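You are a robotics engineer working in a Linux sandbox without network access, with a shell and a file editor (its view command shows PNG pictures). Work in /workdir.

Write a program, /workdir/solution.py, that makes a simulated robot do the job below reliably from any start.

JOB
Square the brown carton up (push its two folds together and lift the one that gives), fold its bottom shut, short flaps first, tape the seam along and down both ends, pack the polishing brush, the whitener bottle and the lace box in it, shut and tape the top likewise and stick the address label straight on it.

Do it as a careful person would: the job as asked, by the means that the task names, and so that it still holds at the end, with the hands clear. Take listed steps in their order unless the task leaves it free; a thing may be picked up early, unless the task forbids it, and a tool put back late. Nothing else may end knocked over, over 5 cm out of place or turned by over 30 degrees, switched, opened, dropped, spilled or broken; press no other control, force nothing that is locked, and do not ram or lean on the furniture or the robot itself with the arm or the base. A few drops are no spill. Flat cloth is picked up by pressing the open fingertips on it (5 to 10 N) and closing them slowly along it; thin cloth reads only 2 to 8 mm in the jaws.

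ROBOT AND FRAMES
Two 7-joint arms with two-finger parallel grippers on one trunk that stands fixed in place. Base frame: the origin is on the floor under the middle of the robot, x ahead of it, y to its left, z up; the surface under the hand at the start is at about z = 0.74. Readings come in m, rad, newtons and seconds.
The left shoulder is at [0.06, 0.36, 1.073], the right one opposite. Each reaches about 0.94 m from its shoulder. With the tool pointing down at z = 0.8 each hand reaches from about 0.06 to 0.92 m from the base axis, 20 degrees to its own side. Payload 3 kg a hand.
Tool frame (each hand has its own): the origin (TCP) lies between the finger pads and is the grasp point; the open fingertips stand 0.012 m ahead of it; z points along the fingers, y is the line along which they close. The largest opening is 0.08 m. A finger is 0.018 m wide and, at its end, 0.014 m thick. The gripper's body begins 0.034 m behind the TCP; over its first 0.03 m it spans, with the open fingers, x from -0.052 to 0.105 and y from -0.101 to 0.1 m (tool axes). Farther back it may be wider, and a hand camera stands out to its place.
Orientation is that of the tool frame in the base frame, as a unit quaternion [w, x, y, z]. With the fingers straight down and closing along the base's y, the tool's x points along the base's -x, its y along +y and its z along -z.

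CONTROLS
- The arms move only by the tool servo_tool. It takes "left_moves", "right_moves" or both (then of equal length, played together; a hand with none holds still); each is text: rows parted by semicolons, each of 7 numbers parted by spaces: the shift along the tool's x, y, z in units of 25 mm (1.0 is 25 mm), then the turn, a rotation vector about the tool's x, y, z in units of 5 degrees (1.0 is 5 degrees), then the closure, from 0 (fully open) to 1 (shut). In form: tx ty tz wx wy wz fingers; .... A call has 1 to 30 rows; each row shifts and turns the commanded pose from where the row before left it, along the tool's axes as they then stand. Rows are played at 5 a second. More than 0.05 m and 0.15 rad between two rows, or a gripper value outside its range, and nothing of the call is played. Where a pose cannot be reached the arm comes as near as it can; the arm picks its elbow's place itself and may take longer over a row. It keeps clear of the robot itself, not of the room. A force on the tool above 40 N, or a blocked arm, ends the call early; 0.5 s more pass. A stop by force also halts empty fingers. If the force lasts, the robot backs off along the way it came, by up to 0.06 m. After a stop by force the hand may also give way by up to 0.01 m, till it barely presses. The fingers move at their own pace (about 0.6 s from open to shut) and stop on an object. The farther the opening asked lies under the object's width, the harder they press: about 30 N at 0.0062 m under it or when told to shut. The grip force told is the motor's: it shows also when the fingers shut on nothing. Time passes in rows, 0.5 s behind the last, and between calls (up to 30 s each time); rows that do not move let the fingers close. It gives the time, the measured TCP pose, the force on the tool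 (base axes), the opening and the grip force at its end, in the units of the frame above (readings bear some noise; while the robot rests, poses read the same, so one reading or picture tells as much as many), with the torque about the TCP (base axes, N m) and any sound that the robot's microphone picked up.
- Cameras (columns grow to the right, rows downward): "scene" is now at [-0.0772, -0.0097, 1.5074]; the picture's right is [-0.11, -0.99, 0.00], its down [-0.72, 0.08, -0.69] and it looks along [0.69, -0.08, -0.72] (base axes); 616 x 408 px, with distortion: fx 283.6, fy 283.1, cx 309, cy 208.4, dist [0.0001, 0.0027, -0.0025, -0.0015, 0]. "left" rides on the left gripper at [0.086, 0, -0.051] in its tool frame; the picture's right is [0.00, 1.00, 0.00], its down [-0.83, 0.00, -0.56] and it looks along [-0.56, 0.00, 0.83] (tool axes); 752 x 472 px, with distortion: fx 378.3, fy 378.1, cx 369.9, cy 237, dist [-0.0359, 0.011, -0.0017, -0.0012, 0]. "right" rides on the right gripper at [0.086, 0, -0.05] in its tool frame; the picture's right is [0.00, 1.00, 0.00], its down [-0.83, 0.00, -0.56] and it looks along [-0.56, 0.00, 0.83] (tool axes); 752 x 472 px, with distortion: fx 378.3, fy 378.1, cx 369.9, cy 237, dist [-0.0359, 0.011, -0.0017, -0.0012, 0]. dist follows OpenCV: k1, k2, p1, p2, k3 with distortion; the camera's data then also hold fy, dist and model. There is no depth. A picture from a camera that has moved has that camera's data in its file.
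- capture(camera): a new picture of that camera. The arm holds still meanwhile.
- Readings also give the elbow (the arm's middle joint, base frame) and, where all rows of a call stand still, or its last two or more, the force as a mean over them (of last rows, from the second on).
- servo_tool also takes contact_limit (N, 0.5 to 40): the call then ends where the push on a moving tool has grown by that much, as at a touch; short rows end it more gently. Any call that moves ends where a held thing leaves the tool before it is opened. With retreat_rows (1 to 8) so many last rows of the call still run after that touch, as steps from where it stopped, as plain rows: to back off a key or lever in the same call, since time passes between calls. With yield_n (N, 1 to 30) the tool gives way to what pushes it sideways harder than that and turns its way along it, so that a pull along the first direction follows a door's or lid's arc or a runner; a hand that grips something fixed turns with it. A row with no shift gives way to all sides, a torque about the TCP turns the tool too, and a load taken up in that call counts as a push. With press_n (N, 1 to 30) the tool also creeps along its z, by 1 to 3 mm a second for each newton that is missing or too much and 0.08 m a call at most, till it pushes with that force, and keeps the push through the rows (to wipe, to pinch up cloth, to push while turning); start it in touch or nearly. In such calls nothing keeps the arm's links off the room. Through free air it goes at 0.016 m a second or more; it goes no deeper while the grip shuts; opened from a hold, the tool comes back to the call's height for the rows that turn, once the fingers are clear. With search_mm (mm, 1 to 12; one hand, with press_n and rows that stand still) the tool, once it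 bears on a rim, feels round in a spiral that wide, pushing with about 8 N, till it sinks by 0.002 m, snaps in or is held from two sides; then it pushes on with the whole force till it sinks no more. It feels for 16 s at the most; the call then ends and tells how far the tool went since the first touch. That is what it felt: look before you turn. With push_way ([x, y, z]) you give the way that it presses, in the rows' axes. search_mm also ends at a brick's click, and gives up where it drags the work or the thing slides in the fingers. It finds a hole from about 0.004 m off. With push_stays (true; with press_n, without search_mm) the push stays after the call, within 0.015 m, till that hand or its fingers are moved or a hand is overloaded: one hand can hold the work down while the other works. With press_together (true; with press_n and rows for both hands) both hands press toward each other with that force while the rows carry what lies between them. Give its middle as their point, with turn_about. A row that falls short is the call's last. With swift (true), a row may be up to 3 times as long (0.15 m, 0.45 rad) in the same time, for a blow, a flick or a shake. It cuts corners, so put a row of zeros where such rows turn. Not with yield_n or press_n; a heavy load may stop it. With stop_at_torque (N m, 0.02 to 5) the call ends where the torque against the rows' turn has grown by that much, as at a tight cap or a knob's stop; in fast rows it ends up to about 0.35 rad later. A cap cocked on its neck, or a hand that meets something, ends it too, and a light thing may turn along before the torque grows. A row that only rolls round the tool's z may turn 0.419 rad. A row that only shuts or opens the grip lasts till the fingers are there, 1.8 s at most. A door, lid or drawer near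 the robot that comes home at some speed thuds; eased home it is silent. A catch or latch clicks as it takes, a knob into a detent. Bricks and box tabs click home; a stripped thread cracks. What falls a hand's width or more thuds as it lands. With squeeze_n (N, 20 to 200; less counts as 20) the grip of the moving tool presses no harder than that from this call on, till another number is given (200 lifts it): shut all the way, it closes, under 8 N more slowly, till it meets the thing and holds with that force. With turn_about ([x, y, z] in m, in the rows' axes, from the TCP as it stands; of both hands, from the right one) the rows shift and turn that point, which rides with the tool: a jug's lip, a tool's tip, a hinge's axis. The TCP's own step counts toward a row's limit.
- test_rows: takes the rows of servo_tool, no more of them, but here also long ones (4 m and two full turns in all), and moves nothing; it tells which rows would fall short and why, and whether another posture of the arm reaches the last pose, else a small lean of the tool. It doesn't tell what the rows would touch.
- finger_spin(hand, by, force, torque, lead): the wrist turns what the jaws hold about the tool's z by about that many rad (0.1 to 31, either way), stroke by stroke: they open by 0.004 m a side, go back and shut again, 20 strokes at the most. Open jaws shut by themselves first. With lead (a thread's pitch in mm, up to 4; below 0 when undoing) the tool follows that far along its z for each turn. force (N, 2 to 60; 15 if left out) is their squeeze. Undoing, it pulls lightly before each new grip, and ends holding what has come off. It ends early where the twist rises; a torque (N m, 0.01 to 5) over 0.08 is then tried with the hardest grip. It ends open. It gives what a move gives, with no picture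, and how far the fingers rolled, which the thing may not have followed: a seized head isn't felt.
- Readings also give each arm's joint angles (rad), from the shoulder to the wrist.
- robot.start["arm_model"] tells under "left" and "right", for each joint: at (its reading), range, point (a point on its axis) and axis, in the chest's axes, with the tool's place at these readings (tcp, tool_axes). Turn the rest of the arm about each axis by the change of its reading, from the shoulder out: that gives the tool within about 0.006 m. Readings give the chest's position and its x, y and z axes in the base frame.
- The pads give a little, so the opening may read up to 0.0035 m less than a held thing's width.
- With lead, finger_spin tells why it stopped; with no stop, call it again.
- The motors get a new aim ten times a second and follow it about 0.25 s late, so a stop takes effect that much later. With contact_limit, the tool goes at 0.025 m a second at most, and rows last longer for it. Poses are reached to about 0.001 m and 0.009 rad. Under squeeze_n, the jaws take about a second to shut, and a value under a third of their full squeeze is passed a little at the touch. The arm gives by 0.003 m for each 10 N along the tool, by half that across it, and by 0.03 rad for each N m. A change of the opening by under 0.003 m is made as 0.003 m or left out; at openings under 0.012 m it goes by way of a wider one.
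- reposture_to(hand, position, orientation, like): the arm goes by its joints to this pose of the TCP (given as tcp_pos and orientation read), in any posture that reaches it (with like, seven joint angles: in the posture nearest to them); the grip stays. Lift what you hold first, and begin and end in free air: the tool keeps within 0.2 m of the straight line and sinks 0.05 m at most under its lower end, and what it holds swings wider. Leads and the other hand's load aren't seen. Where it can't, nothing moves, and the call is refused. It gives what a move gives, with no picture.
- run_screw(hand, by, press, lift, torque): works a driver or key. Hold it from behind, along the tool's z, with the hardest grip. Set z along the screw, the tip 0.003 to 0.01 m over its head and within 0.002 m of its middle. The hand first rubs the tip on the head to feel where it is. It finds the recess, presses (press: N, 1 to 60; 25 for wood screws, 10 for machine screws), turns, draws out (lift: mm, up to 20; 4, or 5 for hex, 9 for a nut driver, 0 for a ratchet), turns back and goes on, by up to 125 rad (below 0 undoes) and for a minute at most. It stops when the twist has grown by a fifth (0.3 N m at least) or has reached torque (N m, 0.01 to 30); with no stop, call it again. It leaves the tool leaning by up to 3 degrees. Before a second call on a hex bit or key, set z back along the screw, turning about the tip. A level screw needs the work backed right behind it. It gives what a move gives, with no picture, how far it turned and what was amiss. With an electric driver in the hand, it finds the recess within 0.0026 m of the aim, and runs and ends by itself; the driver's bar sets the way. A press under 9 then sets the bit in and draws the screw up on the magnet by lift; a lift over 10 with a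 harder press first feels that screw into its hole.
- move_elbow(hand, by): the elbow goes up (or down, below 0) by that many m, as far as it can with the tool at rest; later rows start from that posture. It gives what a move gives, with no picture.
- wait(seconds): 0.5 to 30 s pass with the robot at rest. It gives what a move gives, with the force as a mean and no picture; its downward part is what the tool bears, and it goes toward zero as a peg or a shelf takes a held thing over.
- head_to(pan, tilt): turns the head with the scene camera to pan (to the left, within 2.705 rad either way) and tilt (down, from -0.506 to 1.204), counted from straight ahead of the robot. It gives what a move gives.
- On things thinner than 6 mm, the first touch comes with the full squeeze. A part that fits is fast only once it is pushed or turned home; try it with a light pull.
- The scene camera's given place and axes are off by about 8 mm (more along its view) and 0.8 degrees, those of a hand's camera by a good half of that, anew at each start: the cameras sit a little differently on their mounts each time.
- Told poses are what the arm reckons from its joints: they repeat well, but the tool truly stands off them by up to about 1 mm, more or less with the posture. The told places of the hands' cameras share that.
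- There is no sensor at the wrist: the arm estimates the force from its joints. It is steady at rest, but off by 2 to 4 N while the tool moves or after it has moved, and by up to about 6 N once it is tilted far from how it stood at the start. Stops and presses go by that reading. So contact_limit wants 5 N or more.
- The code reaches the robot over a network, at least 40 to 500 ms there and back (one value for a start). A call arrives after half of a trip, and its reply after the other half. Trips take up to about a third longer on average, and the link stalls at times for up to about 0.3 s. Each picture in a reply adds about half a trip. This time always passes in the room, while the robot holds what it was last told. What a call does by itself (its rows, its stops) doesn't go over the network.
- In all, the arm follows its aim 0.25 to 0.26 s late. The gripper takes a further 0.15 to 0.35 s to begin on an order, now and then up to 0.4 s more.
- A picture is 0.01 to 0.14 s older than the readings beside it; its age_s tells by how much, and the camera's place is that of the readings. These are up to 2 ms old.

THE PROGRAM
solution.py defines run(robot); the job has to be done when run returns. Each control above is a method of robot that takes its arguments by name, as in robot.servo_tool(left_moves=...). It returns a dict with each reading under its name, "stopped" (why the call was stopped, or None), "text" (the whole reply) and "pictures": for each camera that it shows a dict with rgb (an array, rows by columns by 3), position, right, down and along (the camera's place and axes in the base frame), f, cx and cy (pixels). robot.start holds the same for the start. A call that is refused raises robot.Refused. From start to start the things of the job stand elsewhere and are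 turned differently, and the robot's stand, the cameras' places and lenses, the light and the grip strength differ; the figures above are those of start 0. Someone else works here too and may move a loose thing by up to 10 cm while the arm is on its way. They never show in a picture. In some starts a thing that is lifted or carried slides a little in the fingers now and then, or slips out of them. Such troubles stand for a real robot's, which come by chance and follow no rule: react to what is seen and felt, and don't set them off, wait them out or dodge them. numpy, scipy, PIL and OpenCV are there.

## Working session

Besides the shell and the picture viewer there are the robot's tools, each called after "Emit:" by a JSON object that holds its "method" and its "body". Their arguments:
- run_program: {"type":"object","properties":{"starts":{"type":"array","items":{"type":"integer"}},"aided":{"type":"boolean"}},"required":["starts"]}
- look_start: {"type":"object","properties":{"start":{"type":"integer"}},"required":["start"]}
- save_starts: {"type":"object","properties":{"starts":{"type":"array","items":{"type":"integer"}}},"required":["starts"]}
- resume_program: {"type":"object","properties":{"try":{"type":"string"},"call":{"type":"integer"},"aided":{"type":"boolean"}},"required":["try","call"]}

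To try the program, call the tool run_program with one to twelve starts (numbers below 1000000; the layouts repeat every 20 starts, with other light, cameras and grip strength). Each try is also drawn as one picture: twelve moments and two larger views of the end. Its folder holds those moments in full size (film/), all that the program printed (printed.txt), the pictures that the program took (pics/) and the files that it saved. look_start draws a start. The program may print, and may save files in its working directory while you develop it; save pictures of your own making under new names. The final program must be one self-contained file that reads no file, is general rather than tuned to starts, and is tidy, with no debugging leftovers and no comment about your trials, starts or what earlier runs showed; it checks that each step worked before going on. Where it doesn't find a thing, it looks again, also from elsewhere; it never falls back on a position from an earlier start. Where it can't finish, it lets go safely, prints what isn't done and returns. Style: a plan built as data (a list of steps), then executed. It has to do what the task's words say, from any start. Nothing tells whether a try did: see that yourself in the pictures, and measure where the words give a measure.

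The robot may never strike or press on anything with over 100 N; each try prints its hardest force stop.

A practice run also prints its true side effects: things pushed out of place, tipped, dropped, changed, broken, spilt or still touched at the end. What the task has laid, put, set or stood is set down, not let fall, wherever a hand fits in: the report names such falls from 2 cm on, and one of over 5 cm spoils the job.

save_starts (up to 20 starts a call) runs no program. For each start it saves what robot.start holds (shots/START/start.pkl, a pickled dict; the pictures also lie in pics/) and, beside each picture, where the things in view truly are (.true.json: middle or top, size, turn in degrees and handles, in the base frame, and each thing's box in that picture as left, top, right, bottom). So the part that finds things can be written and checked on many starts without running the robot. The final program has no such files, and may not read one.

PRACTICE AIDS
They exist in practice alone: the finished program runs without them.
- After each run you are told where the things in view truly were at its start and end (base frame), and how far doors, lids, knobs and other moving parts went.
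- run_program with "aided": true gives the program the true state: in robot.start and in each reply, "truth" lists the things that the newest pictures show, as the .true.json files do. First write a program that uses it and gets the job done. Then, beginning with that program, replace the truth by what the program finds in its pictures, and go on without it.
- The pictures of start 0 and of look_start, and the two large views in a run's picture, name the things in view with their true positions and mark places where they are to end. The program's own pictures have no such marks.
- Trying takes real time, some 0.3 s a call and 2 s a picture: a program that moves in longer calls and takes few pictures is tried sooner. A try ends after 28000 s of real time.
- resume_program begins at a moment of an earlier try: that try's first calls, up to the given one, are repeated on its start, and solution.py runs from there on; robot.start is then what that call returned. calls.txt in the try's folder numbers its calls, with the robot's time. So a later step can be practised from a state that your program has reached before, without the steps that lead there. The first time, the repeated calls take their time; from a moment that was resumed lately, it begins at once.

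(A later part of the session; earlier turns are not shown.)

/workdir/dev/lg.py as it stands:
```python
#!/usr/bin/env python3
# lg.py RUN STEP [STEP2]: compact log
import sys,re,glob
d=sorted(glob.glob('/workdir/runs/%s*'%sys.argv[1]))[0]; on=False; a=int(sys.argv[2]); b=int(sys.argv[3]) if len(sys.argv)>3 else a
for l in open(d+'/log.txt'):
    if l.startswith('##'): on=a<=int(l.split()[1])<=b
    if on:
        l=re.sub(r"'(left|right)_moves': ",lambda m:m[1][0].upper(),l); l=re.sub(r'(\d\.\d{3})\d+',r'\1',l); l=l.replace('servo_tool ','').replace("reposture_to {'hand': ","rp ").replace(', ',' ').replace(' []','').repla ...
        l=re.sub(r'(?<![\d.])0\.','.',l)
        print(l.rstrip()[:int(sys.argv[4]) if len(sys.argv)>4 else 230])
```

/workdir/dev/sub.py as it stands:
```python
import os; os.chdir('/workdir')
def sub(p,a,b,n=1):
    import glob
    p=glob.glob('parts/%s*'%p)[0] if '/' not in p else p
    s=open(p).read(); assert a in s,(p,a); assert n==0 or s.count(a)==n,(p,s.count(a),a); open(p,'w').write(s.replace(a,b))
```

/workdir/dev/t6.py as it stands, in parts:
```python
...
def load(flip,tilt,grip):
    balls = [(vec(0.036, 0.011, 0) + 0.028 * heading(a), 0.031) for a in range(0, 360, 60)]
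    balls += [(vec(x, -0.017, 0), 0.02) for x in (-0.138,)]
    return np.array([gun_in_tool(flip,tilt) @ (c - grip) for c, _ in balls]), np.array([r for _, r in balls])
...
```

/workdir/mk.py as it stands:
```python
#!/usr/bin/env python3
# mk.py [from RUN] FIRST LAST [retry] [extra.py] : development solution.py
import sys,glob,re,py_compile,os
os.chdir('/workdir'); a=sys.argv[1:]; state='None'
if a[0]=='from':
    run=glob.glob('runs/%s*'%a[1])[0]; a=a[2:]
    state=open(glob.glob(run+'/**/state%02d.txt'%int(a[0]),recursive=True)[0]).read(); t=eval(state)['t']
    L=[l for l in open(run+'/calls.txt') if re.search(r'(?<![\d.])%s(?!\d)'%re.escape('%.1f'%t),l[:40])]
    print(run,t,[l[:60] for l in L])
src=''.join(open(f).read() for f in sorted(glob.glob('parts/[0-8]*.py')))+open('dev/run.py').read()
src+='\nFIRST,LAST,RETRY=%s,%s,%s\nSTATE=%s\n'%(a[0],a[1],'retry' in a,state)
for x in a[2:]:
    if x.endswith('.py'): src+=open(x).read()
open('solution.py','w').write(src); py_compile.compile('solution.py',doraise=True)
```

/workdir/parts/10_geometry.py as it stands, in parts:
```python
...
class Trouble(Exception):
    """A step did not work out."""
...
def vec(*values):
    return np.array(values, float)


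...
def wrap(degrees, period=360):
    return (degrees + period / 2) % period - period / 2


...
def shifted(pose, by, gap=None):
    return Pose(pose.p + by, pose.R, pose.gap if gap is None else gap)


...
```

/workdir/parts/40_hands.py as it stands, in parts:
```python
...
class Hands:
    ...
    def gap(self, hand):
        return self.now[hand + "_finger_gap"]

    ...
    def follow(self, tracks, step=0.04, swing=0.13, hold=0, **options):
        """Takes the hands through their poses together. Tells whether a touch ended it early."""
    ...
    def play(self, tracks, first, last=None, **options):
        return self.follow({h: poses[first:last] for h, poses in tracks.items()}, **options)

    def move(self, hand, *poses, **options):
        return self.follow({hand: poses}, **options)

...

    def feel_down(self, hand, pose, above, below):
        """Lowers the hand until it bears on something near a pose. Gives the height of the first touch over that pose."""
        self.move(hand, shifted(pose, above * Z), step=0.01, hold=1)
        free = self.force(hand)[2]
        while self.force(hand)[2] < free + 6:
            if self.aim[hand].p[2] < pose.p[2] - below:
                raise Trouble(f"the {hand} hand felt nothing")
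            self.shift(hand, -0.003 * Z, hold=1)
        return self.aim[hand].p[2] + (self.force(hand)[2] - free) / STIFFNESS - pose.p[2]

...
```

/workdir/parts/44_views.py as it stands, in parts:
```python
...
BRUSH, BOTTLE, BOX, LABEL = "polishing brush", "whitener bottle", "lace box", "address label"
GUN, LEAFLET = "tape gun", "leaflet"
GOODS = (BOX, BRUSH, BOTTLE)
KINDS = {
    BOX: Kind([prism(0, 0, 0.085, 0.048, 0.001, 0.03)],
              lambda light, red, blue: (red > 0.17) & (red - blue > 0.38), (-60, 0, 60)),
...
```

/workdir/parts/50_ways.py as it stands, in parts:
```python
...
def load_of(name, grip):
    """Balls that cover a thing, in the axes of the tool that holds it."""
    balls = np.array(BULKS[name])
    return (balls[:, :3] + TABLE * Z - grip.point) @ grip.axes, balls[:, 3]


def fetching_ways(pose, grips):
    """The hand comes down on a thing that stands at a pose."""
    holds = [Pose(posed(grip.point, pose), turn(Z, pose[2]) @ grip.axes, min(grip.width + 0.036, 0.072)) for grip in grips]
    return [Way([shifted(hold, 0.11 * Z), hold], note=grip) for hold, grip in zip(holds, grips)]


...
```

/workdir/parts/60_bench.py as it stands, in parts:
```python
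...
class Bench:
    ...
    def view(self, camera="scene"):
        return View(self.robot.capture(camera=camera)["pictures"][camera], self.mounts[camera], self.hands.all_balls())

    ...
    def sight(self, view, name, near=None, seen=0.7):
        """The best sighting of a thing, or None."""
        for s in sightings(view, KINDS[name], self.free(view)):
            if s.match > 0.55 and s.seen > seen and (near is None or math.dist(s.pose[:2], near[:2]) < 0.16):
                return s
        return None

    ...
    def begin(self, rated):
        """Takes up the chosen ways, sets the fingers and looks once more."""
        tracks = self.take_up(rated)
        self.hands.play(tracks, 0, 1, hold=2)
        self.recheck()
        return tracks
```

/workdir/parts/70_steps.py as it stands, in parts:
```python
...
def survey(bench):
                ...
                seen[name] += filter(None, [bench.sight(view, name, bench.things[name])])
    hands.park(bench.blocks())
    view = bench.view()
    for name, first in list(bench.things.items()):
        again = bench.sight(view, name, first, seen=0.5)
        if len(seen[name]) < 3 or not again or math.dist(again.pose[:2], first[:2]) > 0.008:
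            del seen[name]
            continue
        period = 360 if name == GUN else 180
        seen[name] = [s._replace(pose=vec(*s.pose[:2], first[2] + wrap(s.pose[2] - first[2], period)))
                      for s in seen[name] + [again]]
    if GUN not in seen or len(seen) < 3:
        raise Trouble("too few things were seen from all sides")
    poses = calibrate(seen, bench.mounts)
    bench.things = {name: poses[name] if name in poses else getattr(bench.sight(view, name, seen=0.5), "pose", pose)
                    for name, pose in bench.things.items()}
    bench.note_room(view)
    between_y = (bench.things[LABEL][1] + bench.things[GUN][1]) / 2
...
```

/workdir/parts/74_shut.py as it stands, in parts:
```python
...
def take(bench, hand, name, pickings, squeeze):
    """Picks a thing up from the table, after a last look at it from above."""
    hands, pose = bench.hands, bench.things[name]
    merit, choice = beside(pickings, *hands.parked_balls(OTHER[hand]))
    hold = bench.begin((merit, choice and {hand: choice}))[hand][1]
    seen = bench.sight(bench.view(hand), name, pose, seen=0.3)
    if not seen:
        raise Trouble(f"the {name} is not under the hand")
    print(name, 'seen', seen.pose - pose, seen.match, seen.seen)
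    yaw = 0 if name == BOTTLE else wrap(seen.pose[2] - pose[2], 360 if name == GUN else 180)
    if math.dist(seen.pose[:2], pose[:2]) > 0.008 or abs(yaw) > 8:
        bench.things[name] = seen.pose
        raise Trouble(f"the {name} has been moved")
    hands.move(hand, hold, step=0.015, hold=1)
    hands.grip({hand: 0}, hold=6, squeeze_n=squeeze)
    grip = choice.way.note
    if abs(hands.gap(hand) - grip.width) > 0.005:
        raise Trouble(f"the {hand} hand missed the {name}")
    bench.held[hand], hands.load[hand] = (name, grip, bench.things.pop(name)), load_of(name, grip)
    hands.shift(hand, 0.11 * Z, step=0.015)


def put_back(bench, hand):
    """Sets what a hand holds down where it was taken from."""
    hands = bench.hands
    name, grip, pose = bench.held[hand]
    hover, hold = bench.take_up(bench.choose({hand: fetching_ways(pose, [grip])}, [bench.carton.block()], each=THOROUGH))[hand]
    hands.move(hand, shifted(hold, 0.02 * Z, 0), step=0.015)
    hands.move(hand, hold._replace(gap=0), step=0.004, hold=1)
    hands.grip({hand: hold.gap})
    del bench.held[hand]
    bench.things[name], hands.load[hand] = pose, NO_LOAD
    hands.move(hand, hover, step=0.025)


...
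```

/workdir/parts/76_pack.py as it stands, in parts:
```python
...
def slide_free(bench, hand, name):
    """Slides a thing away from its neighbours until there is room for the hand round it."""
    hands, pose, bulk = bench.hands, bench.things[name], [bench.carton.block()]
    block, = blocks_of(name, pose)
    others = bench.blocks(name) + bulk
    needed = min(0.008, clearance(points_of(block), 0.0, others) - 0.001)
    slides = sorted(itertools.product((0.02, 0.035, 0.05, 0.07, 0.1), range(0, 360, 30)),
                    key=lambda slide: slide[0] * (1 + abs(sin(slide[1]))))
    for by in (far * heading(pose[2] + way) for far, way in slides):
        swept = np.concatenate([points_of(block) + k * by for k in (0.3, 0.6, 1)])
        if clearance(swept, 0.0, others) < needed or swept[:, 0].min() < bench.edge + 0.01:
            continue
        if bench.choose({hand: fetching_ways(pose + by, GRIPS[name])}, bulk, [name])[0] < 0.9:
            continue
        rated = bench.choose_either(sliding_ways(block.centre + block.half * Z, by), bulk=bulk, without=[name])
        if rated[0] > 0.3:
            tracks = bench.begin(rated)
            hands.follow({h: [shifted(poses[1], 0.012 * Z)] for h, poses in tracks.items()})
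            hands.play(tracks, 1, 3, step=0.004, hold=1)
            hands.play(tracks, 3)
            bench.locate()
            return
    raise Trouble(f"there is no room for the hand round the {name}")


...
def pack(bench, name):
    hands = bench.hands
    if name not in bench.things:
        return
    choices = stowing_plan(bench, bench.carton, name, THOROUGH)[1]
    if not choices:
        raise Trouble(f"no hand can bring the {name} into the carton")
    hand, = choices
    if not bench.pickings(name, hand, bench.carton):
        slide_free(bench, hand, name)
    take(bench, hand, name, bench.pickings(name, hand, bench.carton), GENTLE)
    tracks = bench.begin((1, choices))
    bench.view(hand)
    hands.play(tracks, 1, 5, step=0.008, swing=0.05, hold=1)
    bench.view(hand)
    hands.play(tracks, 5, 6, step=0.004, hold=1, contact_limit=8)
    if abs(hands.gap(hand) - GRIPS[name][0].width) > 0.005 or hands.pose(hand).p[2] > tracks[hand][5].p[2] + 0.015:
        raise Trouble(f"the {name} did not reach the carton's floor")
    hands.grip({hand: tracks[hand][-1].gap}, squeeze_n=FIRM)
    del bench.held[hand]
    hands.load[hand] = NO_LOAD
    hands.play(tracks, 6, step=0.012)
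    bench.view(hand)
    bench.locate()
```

```bash
cd /workdir; python3 dev/lg.py 050 12 13 200 | grep -v ' rp '; cat dev/zoom.py; ls runs/050*/pics | grep png
```

```text
## 12 pack the lace box
649.7 {R3} l p[.420 .400 1.200] F[-.5 -.1 .3] g.0/35 r p[.461 .129 .858] F[-1.0 .2 .4] g.0/34
649.7 capture 'scene'} [.358 -.185 .792] 50.0/90 RBF=92
651.6 {R2} l p[.419 .400 1.200] F[-.4 .1 .7] g.0/35 r p[.460 .129 .790] F[-1.5 .0 1.0] g.0/35
654.1 {R9} l p[.419 .400 1.200] F[.1 .8 .7] g.0/35 r p[.441 .130 .781] F[.5 .9 5.3] g.0/34
655.3 {R2} l p[.420 .400 1.200] F[-.3 .7 .6] g.0/34 r p[.440 .13 .858] F[-.2 1.4 -.6] g.0/35
661.1 capture 'scene'} [.358 -.185 .792] 50.0/90 LW=90
666.3 {L3} l p[.433 .132 .871] F[.0 .8 .1] g72.0/0 r p[.419 -.400 1.199] F[-.9 -.7 -.4] g.0/35
666.3 capture 'scene'} [.358 -.185 .792] 50.0/90
666.3 capture 'left'} [.358 -.185 .792] 50.0/90
670.2 {L9} l p[.432 .132 .760] F[.4 .7 1.6] g72.0/0 r p[.419 -.400 1.199] F[-.6 1.1 .9] g.0/35
673.7 {L7 'squeeze_n': 20} l p[.432 .132 .760] F[.4 .6 1.6] g47.8/17 r p[.419 -.400 1.199] F[-.5 1.0 .9] g.0/35
676.1 {L8} l p[.433 .133 .871] F[.3 .8 -1.7] g47.8/17 r p[.420 -.400 1.200] F[-1.9 2.0 .5] g.0/35
684.5 {L3} l p[.412 -.232 .999] F[.9 1.8 -.9] g47.8/18 r p[.42 -.400 1.2] F[-.5 2.3 -.8] g.0/35
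684.5 capture 'scene'} [.358 -.185 .792] 50.0/90 LW=90 FBF=90 BBF=90 LBF=92
684.5 capture 'left'} [.358 -.185 .792] 50.0/90 LW=90 FBF=90 BBF=90 LBF=92
692.6 {L30} l p[.419 -.201 .803] F[-.7 .8 .6] g47.8/17 r p[.420 -.400 1.2] F[.0 1.3 .7] g.0/34
692.6 capture 'left'} [.356 -.184 .792] 50.0/90 FBF=90 RBF=92 BBF=90 LBF=92 LW=90
695.6 {L9 'contact_limit': 8} l p[.418 -.201 .773] F[-.2 .0 .5] g47.8/18 r p[.420 -.400 1.2] F[.0 1.3 .8] g.0/35
697.5 {L4 'squeeze_n': 200} l p[.418 -.201 .773] F[-.1 .0 1.1] g65.8/0 r p[.420 -.400 1.2] F[.0 1.3 .7] g.0/35
701.6 {L17} l p[.419 -.201 .963] F[1.1 2.1 -1.4] g65.8/0 r p[.420 -.400 1.2] F[-.5 2.0 .4] g.0/34
701.6 capture 'left'} [.356 -.184 .792] 50.0/90 FBF=90 RBF=91 LW=90 BBF=90
708.1 capture 'scene'} [.356 -.184 .792] 50.0/90 LW=90
## 13 pack the polishing brush
714.9 {R3} l p[.42 .399 1.199] F[.1 -.3 .6] g65.8/0 r p[.383 -.021 .867] F[-.3 -1.8 .1] g.0/35
714.9 capture 'scene'} [.356 -.184 .792] 50.0/90 RBF=91 FBF=90 BBF=90 LBF=92
716.9 {R2} l p[.419 .399 1.199] F[.4 1.0 1.0] g65.8/0 r p[.382 -.020 .799] F[-.8 .4 1.6] g.0/35
718.4 {R13} l p[.420 .399 1.199] F[-.6 1.6 2.0] g65.8/0 r p[.382 -.021 .790] F[-1.5 1.1 .2] g.0/0 ['stops so far: 1 the hardest at 40 N' 'stopped in row 4 (right hand): the force on the tool passed it
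718.4 capture 'scene'} [.356 -.184 .792] 50.0/90 RBF=91 FBF=90 BBF=90 LBF=92
import sys,glob
from PIL import Image
# zoom.py n[:l,t,r,b] ... pictures counted from the end of the newest run
fs=sorted(glob.glob(sorted(glob.glob('/workdir/runs/*'))[-1]+'/pics/*.png'))
ims=[]
for a in sys.argv[1:]:
    n,_,box=a.partition(':'); im=Image.open(fs[-int(n)]).convert('RGB')
    if 'scene' not in fs[-int(n)]: im=im.rotate(180)
    if box: im=im.crop(tuple(map(int,box.split(','))))
    s=min(720/im.width,480/im.height); ims.append(im.resize((int(im.width*s),int(im.height*s)),Image.LANCZOS))
W=Image.new('RGB',(720*min(2,len(ims)),480*((len(ims)+1)//2)))
for k,im in enumerate(ims): W.paste(im,(720*(k%2),480*(k//2)))
W.save('/workdir/my/m.png')
293_scene.png
296_scene.png
303_scene.png
306_scene.png
313_scene.png
317_scene.png
323_scene.png
326_scene.png
327_left.png
335_scene.png
336_left.png
338_left.png
342_left.png
345_scene.png
349_scene.png
352_scene.png
```

```bash
cd /workdir; python3 dev/zoom.py 8 6 5 4
```

```text
(no output)
```

View /workdir/my/m.png

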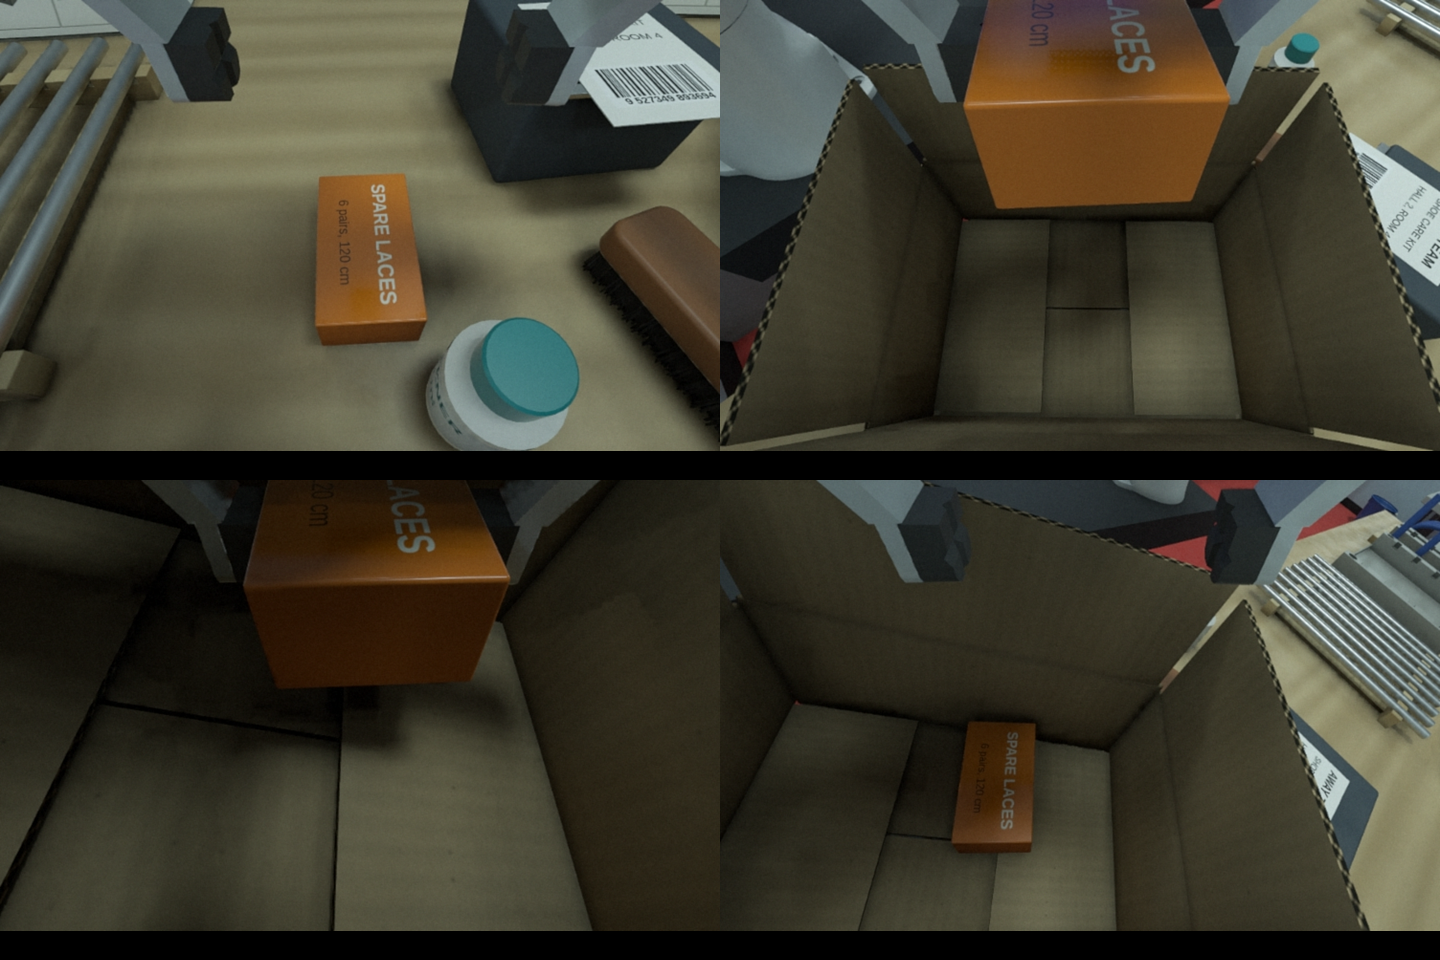

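```bash
cd /workdir
python3 - <<'EOF'
exec(open('dev/sub.py').read())
sub('40','''    def feel_down(''','''    def alight(self, poses):
        """Comes down on something hard, so slowly at last that it does not knock."""
        self.follow({h: [shifted(pose, 0.02 * Z)] for h, pose in poses.items()}, step=0.02)
        self.follow({h: [shifted(pose, 0.007 * Z)] for h, pose in poses.items()}, step=0.005)
        self.follow({h: [pose] for h, pose in poses.items()}, step=0.0012, hold=1)

    def feel_down(''')
sub('76','''            hands.follow({h: [shifted(poses[1], 0.012 * Z)] for h, poses in tracks.items()})
            hands.play(tracks, 1, 3, step=0.004, hold=1)
''','''            hands.alight({h: poses[1] for h, poses in tracks.items()})
            hands.play(tracks, 2, 3, step=0.003, hold=1)
''')
sub('72','''        hands.follow({h: [shifted(poses[1], 0.012 * Z)] for h, poses in tracks.items()})
        hands.play(tracks, 1, 2, step=0.004, hold=1)
''','''        hands.alight({h: poses[1] for h, poses in tracks.items()})
''')
sub('74','''    hands.move(hand, shifted(hold, 0.02 * Z, 0), step=0.015)
    hands.move(hand, hold._replace(gap=0), step=0.004, hold=1)
''','''    hands.alight({hand: hold._replace(gap=0)})
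''')
sub('74','''    hold = bench.begin((merit, choice and {hand: choice}))[hand][1]
    seen = bench.sight(bench.view(hand), name, pose, seen=0.3)
    if not seen:
        raise Trouble(f"the {name} is not under the hand")
    print(name, 'seen', seen.pose - pose, seen.match, seen.seen)
    yaw = 0 if name == BOTTLE else wrap(seen.pose[2] - pose[2], 360 if name == GUN else 180)
    if math.dist(seen.pose[:2], pose[:2]) > 0.008 or abs(yaw) > 8:
        bench.things[name] = seen.pose
        raise Trouble(f"the {name} has been moved")
    hands.move(hand, hold, step=0.015, hold=1)
    hands.grip({hand: 0}, hold=6, squeeze_n=squeeze)
    grip = choice.way.note
    if abs(hands.gap(hand) - grip.width) > 0.005:
        raise Trouble(f"the {hand} hand missed the {name}")
    bench.held[hand], hands.load[hand] = (name, grip, bench.things.pop(name)), load_of(name, grip)
''','''    bench.begin((merit, choice and {hand: choice}))
    seen = bench.sight(bench.view(hand), name, pose, seen=0.3)
    if not seen:
        raise Trouble(f"the {name} is not under the hand")
    print(name, 'seen', seen.pose - pose, seen.match, seen.seen)
    change = vec(*(seen.pose - pose)[:2], wrap(seen.pose[2] - pose[2], SYMMETRY[name]))
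    if np.linalg.norm(change[:2]) > 0.008 or abs(change[2]) > 8:
        bench.things[name] = seen.pose
        raise Trouble(f"the {name} has been moved")
    grip, pose = choice.way.note, pose + change * (seen.seen > 0.85)
    hold = fetching_ways(pose, [grip])[0].poses[1]
    hands.move(hand, shifted(hold, 0.055 * Z), step=0.015)
    if hands.move(hand, hold, step=0.005, hold=1, contact_limit=10):
        raise Trouble(f"the {hand} hand met something above the {name}")
    hands.grip({hand: 0}, hold=6, squeeze_n=squeeze)
    if abs(hands.gap(hand) - grip.width) > 0.005:
        raise Trouble(f"the {hand} hand missed the {name}")
    del bench.things[name]
    bench.held[hand], hands.load[hand] = (name, grip, pose), load_of(name, grip)
''')
sub('44','''GOODS = (BOX, BRUSH, BOTTLE)
''','''GOODS = (BOX, BRUSH, BOTTLE)
SYMMETRY = {BOX: 180, BRUSH: 180, BOTTLE: 0.01, LABEL: 180, GUN: 360}
''')
sub('70','''        period = 360 if name == GUN else 180
''','')
sub('70','''first[2], period)))''','''first[2], SYMMETRY[name])))''')
sub('76',"""hands.play(tracks, 5, 6, step=0.004, hold=1, contact_limit=8)""","""hands.play(tracks, 5, 6, step=0.002, hold=1, contact_limit=8)""")
EOF
./mk.py from 050 13 18
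```

```text
runs/050_start5 708.1 ['296 708.1 s reposture_to\n']
```

Emit:
{"method": "resume_program", "body": {"try": "050_start5", "call": 297, "aided": true}}

```text
start 5: the program ran to its end; ended at 730 s after 13 calls; force stops 0; side effects: none; picture: runs/051_start5/film.png
truly, at the start (base frame, m): brown carton middle [0.514, -0.248, 0.742], turned -89.0 degrees; polishing brush middle [0.385, -0.021, 0.759], turned -164.0 degrees; brown carton inside top [0.469, -0.249, 0.828], turned -89.0 degrees; whitener bottle middle [0.37, 0.09, 0.775], turned -24.0 degrees; lace box middle [0.462, 0.131, 0.755], turned 178.0 degrees; address label middle [0.523, -0.015, 0.815], turned -87.0 degrees; label feeder middle [0.549, -0.013, 0.777], turned -87.0 degrees; brown carton back bottom flap middle [0.423, -0.42, 0.752], turned to 0.0 degrees (shut 90.0, open 0.0); brown carton front bottom flap middle [0.42, -0.25, 0.742], turned to 0.0 degrees (shut 90.0, open 0.0); brown carton left bottom flap middle [0.423, -0.215, 0.749], turned to 0.0 degrees (shut 90.0, open 0.0); brown carton back wall middle [0.517, -0.418, 0.752], turned to 178.0 degrees (shut 90.0, open 0.0); brown carton left wall middle [0.513, -0.213, 0.749], turned to 2.0 degrees (shut 90.0, open 0.0); brown carton back top flap middle [0.61, -0.416, 0.752], turned to 0.0 degrees (shut 90.0, open 0.0); brown carton front top flap middle [0.608, -0.247, 0.742], turned to 0.0 degrees (shut 90.0, open 0.0); brown carton left top flap middle [0.603, -0.212, 0.749], turned to 0.0 degrees (shut 90.0, open 0.0); steel rod middle [0.505, 0.302, 0.762], turned 0.0 degrees
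truly, at the end (base frame, m): brown carton middle [0.356, -0.184, 0.792], turned 50.0 degrees; polishing brush middle [0.374, -0.009, 0.759], turned -163.0 degrees; brown carton inside top [0.422, -0.24, 0.748], turned 50.0 degrees; whitener bottle middle [0.37, 0.09, 0.775], turned -24.0 degrees; lace box middle [0.414, -0.194, 0.763], turned -37.0 degrees; address label middle [0.523, -0.015, 0.815], turned -87.0 degrees; brown carton left top flap middle [0.343, -0.333, 0.882], turned to -1.2 degrees (shut 90.0, open 0.0); brown carton back top flap middle [0.489, -0.295, 0.886], turned to 0.8 degrees (shut 90.0, open 0.0); brown carton front top flap middle [0.355, -0.183, 0.886], turned to -1.4 degrees (shut 90.0, open 0.0); brown carton right top flap middle [0.501, -0.146, 0.882], turned to -0.1 degrees (shut 90.0, open 0.0); brown carton left wall middle [0.344, -0.332, 0.792], turned to 89.6 degrees (shut 90.0, open 0.0); brown carton back wall middle [0.489, -0.295, 0.792], turned to 90.4 degrees (shut 90.0, open 0.0); steel rod middle [0.505, 0.404, 0.762], turned 0.0 degrees; steel rod middle [0.505, 0.37, 0.762], turned 0.0 degrees; steel rod middle [0.505, 0.438, 0.762], turned 0.0 degrees
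truly, parts that move: brown carton back bottom flap turns from 90 (shut) to 0 (open) degrees: 0 at the start, 0 to 90.4 on the way, 90.3 at the end; brown carton front bottom flap turns from 90 (shut) to 0 (open) degrees: 0 at the start, 0 to 90.4 on the way, 90.4 at the end; brown carton left bottom flap turns from 90 (shut) to 0 (open) degrees: 0 at the start, 0 to 91.8 on the way, 91.6 at the end; brown carton back wall turns from 90 (shut) to 0 (open) degrees: 178 at the start, 90.4 to 178 on the way, 90.4 at the end; brown carton left wall turns from 90 (shut) to 0 (open) degrees: 2 at the start, 2 to 89.6 on the way, 89.6 at the end; brown carton back top flap turns from 90 (shut) to 0 (open) degrees: 0 at the start, 0 to 0.8 on the way, 0.8 at the end; brown carton front top flap turns from 90 (shut) to 0 (open) degrees: 0 at the start, -1.4 to 0.2 on the way, -1.4 at the end; brown carton left top flap turns from 90 (shut) to 0 (open) degrees: 0 at the start, -1.3 to 0 on the way, -1.2 at the end
FAILED 13 pack the polishing brush Trouble('the arms cannot reach there') ['pack:1868', 'take:1686', 'begin:1357', 'take_up:1351']
13 pack the polishing bru t=729 real 14 cpu 2 upright 0.4202 -0.2400 yaw -130.3 sh 90.0 fl [-2.  3.  3.  1.] | [0.356, -0.184, 0.792] 50.0/90 LW=90
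```

```bash
cd /workdir && ls parts dev && wc -l parts/*
```

```text
dev:
aid.py
base0.py
base1.py
c1.py
crops.py
e46.py
e47.py
e50.py
exp.py
exp021.py
f1.py
f10.py
f11.py
f12.py
f13.py
f14.py
f15.py
f2.py
f3.py
f4.py
f5.py
f6.py
f7.py
f8.py
f9.py
kin.py
last.sh
lg.py
lib.py
look.py
mont.py
old_ways.py
ortho.py
p1.py
p2.py
p3.py
p4.py
p5.py
p6.py
p7.py
par.sh
pic.py
run.py
scenes.py
sub.py
t1.py
t2.py
t3.py
t4.py
t5.py
t6.py
t7.py
t_kin.py
trace.py
x.py
zoom.py

parts:
10_geometry.py
20_arm.py
30_planner.py
40_hands.py
44_views.py
46_carton.py
50_ways.py
60_bench.py
70_steps.py
72_square.py
74_shut.py
76_pack.py
80_plan.py
  113 parts/10_geometry.py
   99 parts/20_arm.py
  108 parts/30_planner.py
  194 parts/40_hands.py
  196 parts/44_views.py
  178 parts/46_carton.py
  297 parts/50_ways.py
  175 parts/60_bench.py
   58 parts/70_steps.py
  164 parts/72_square.py
  228 parts/74_shut.py
   71 parts/76_pack.py
   23 parts/80_plan.py
 1904 total
```

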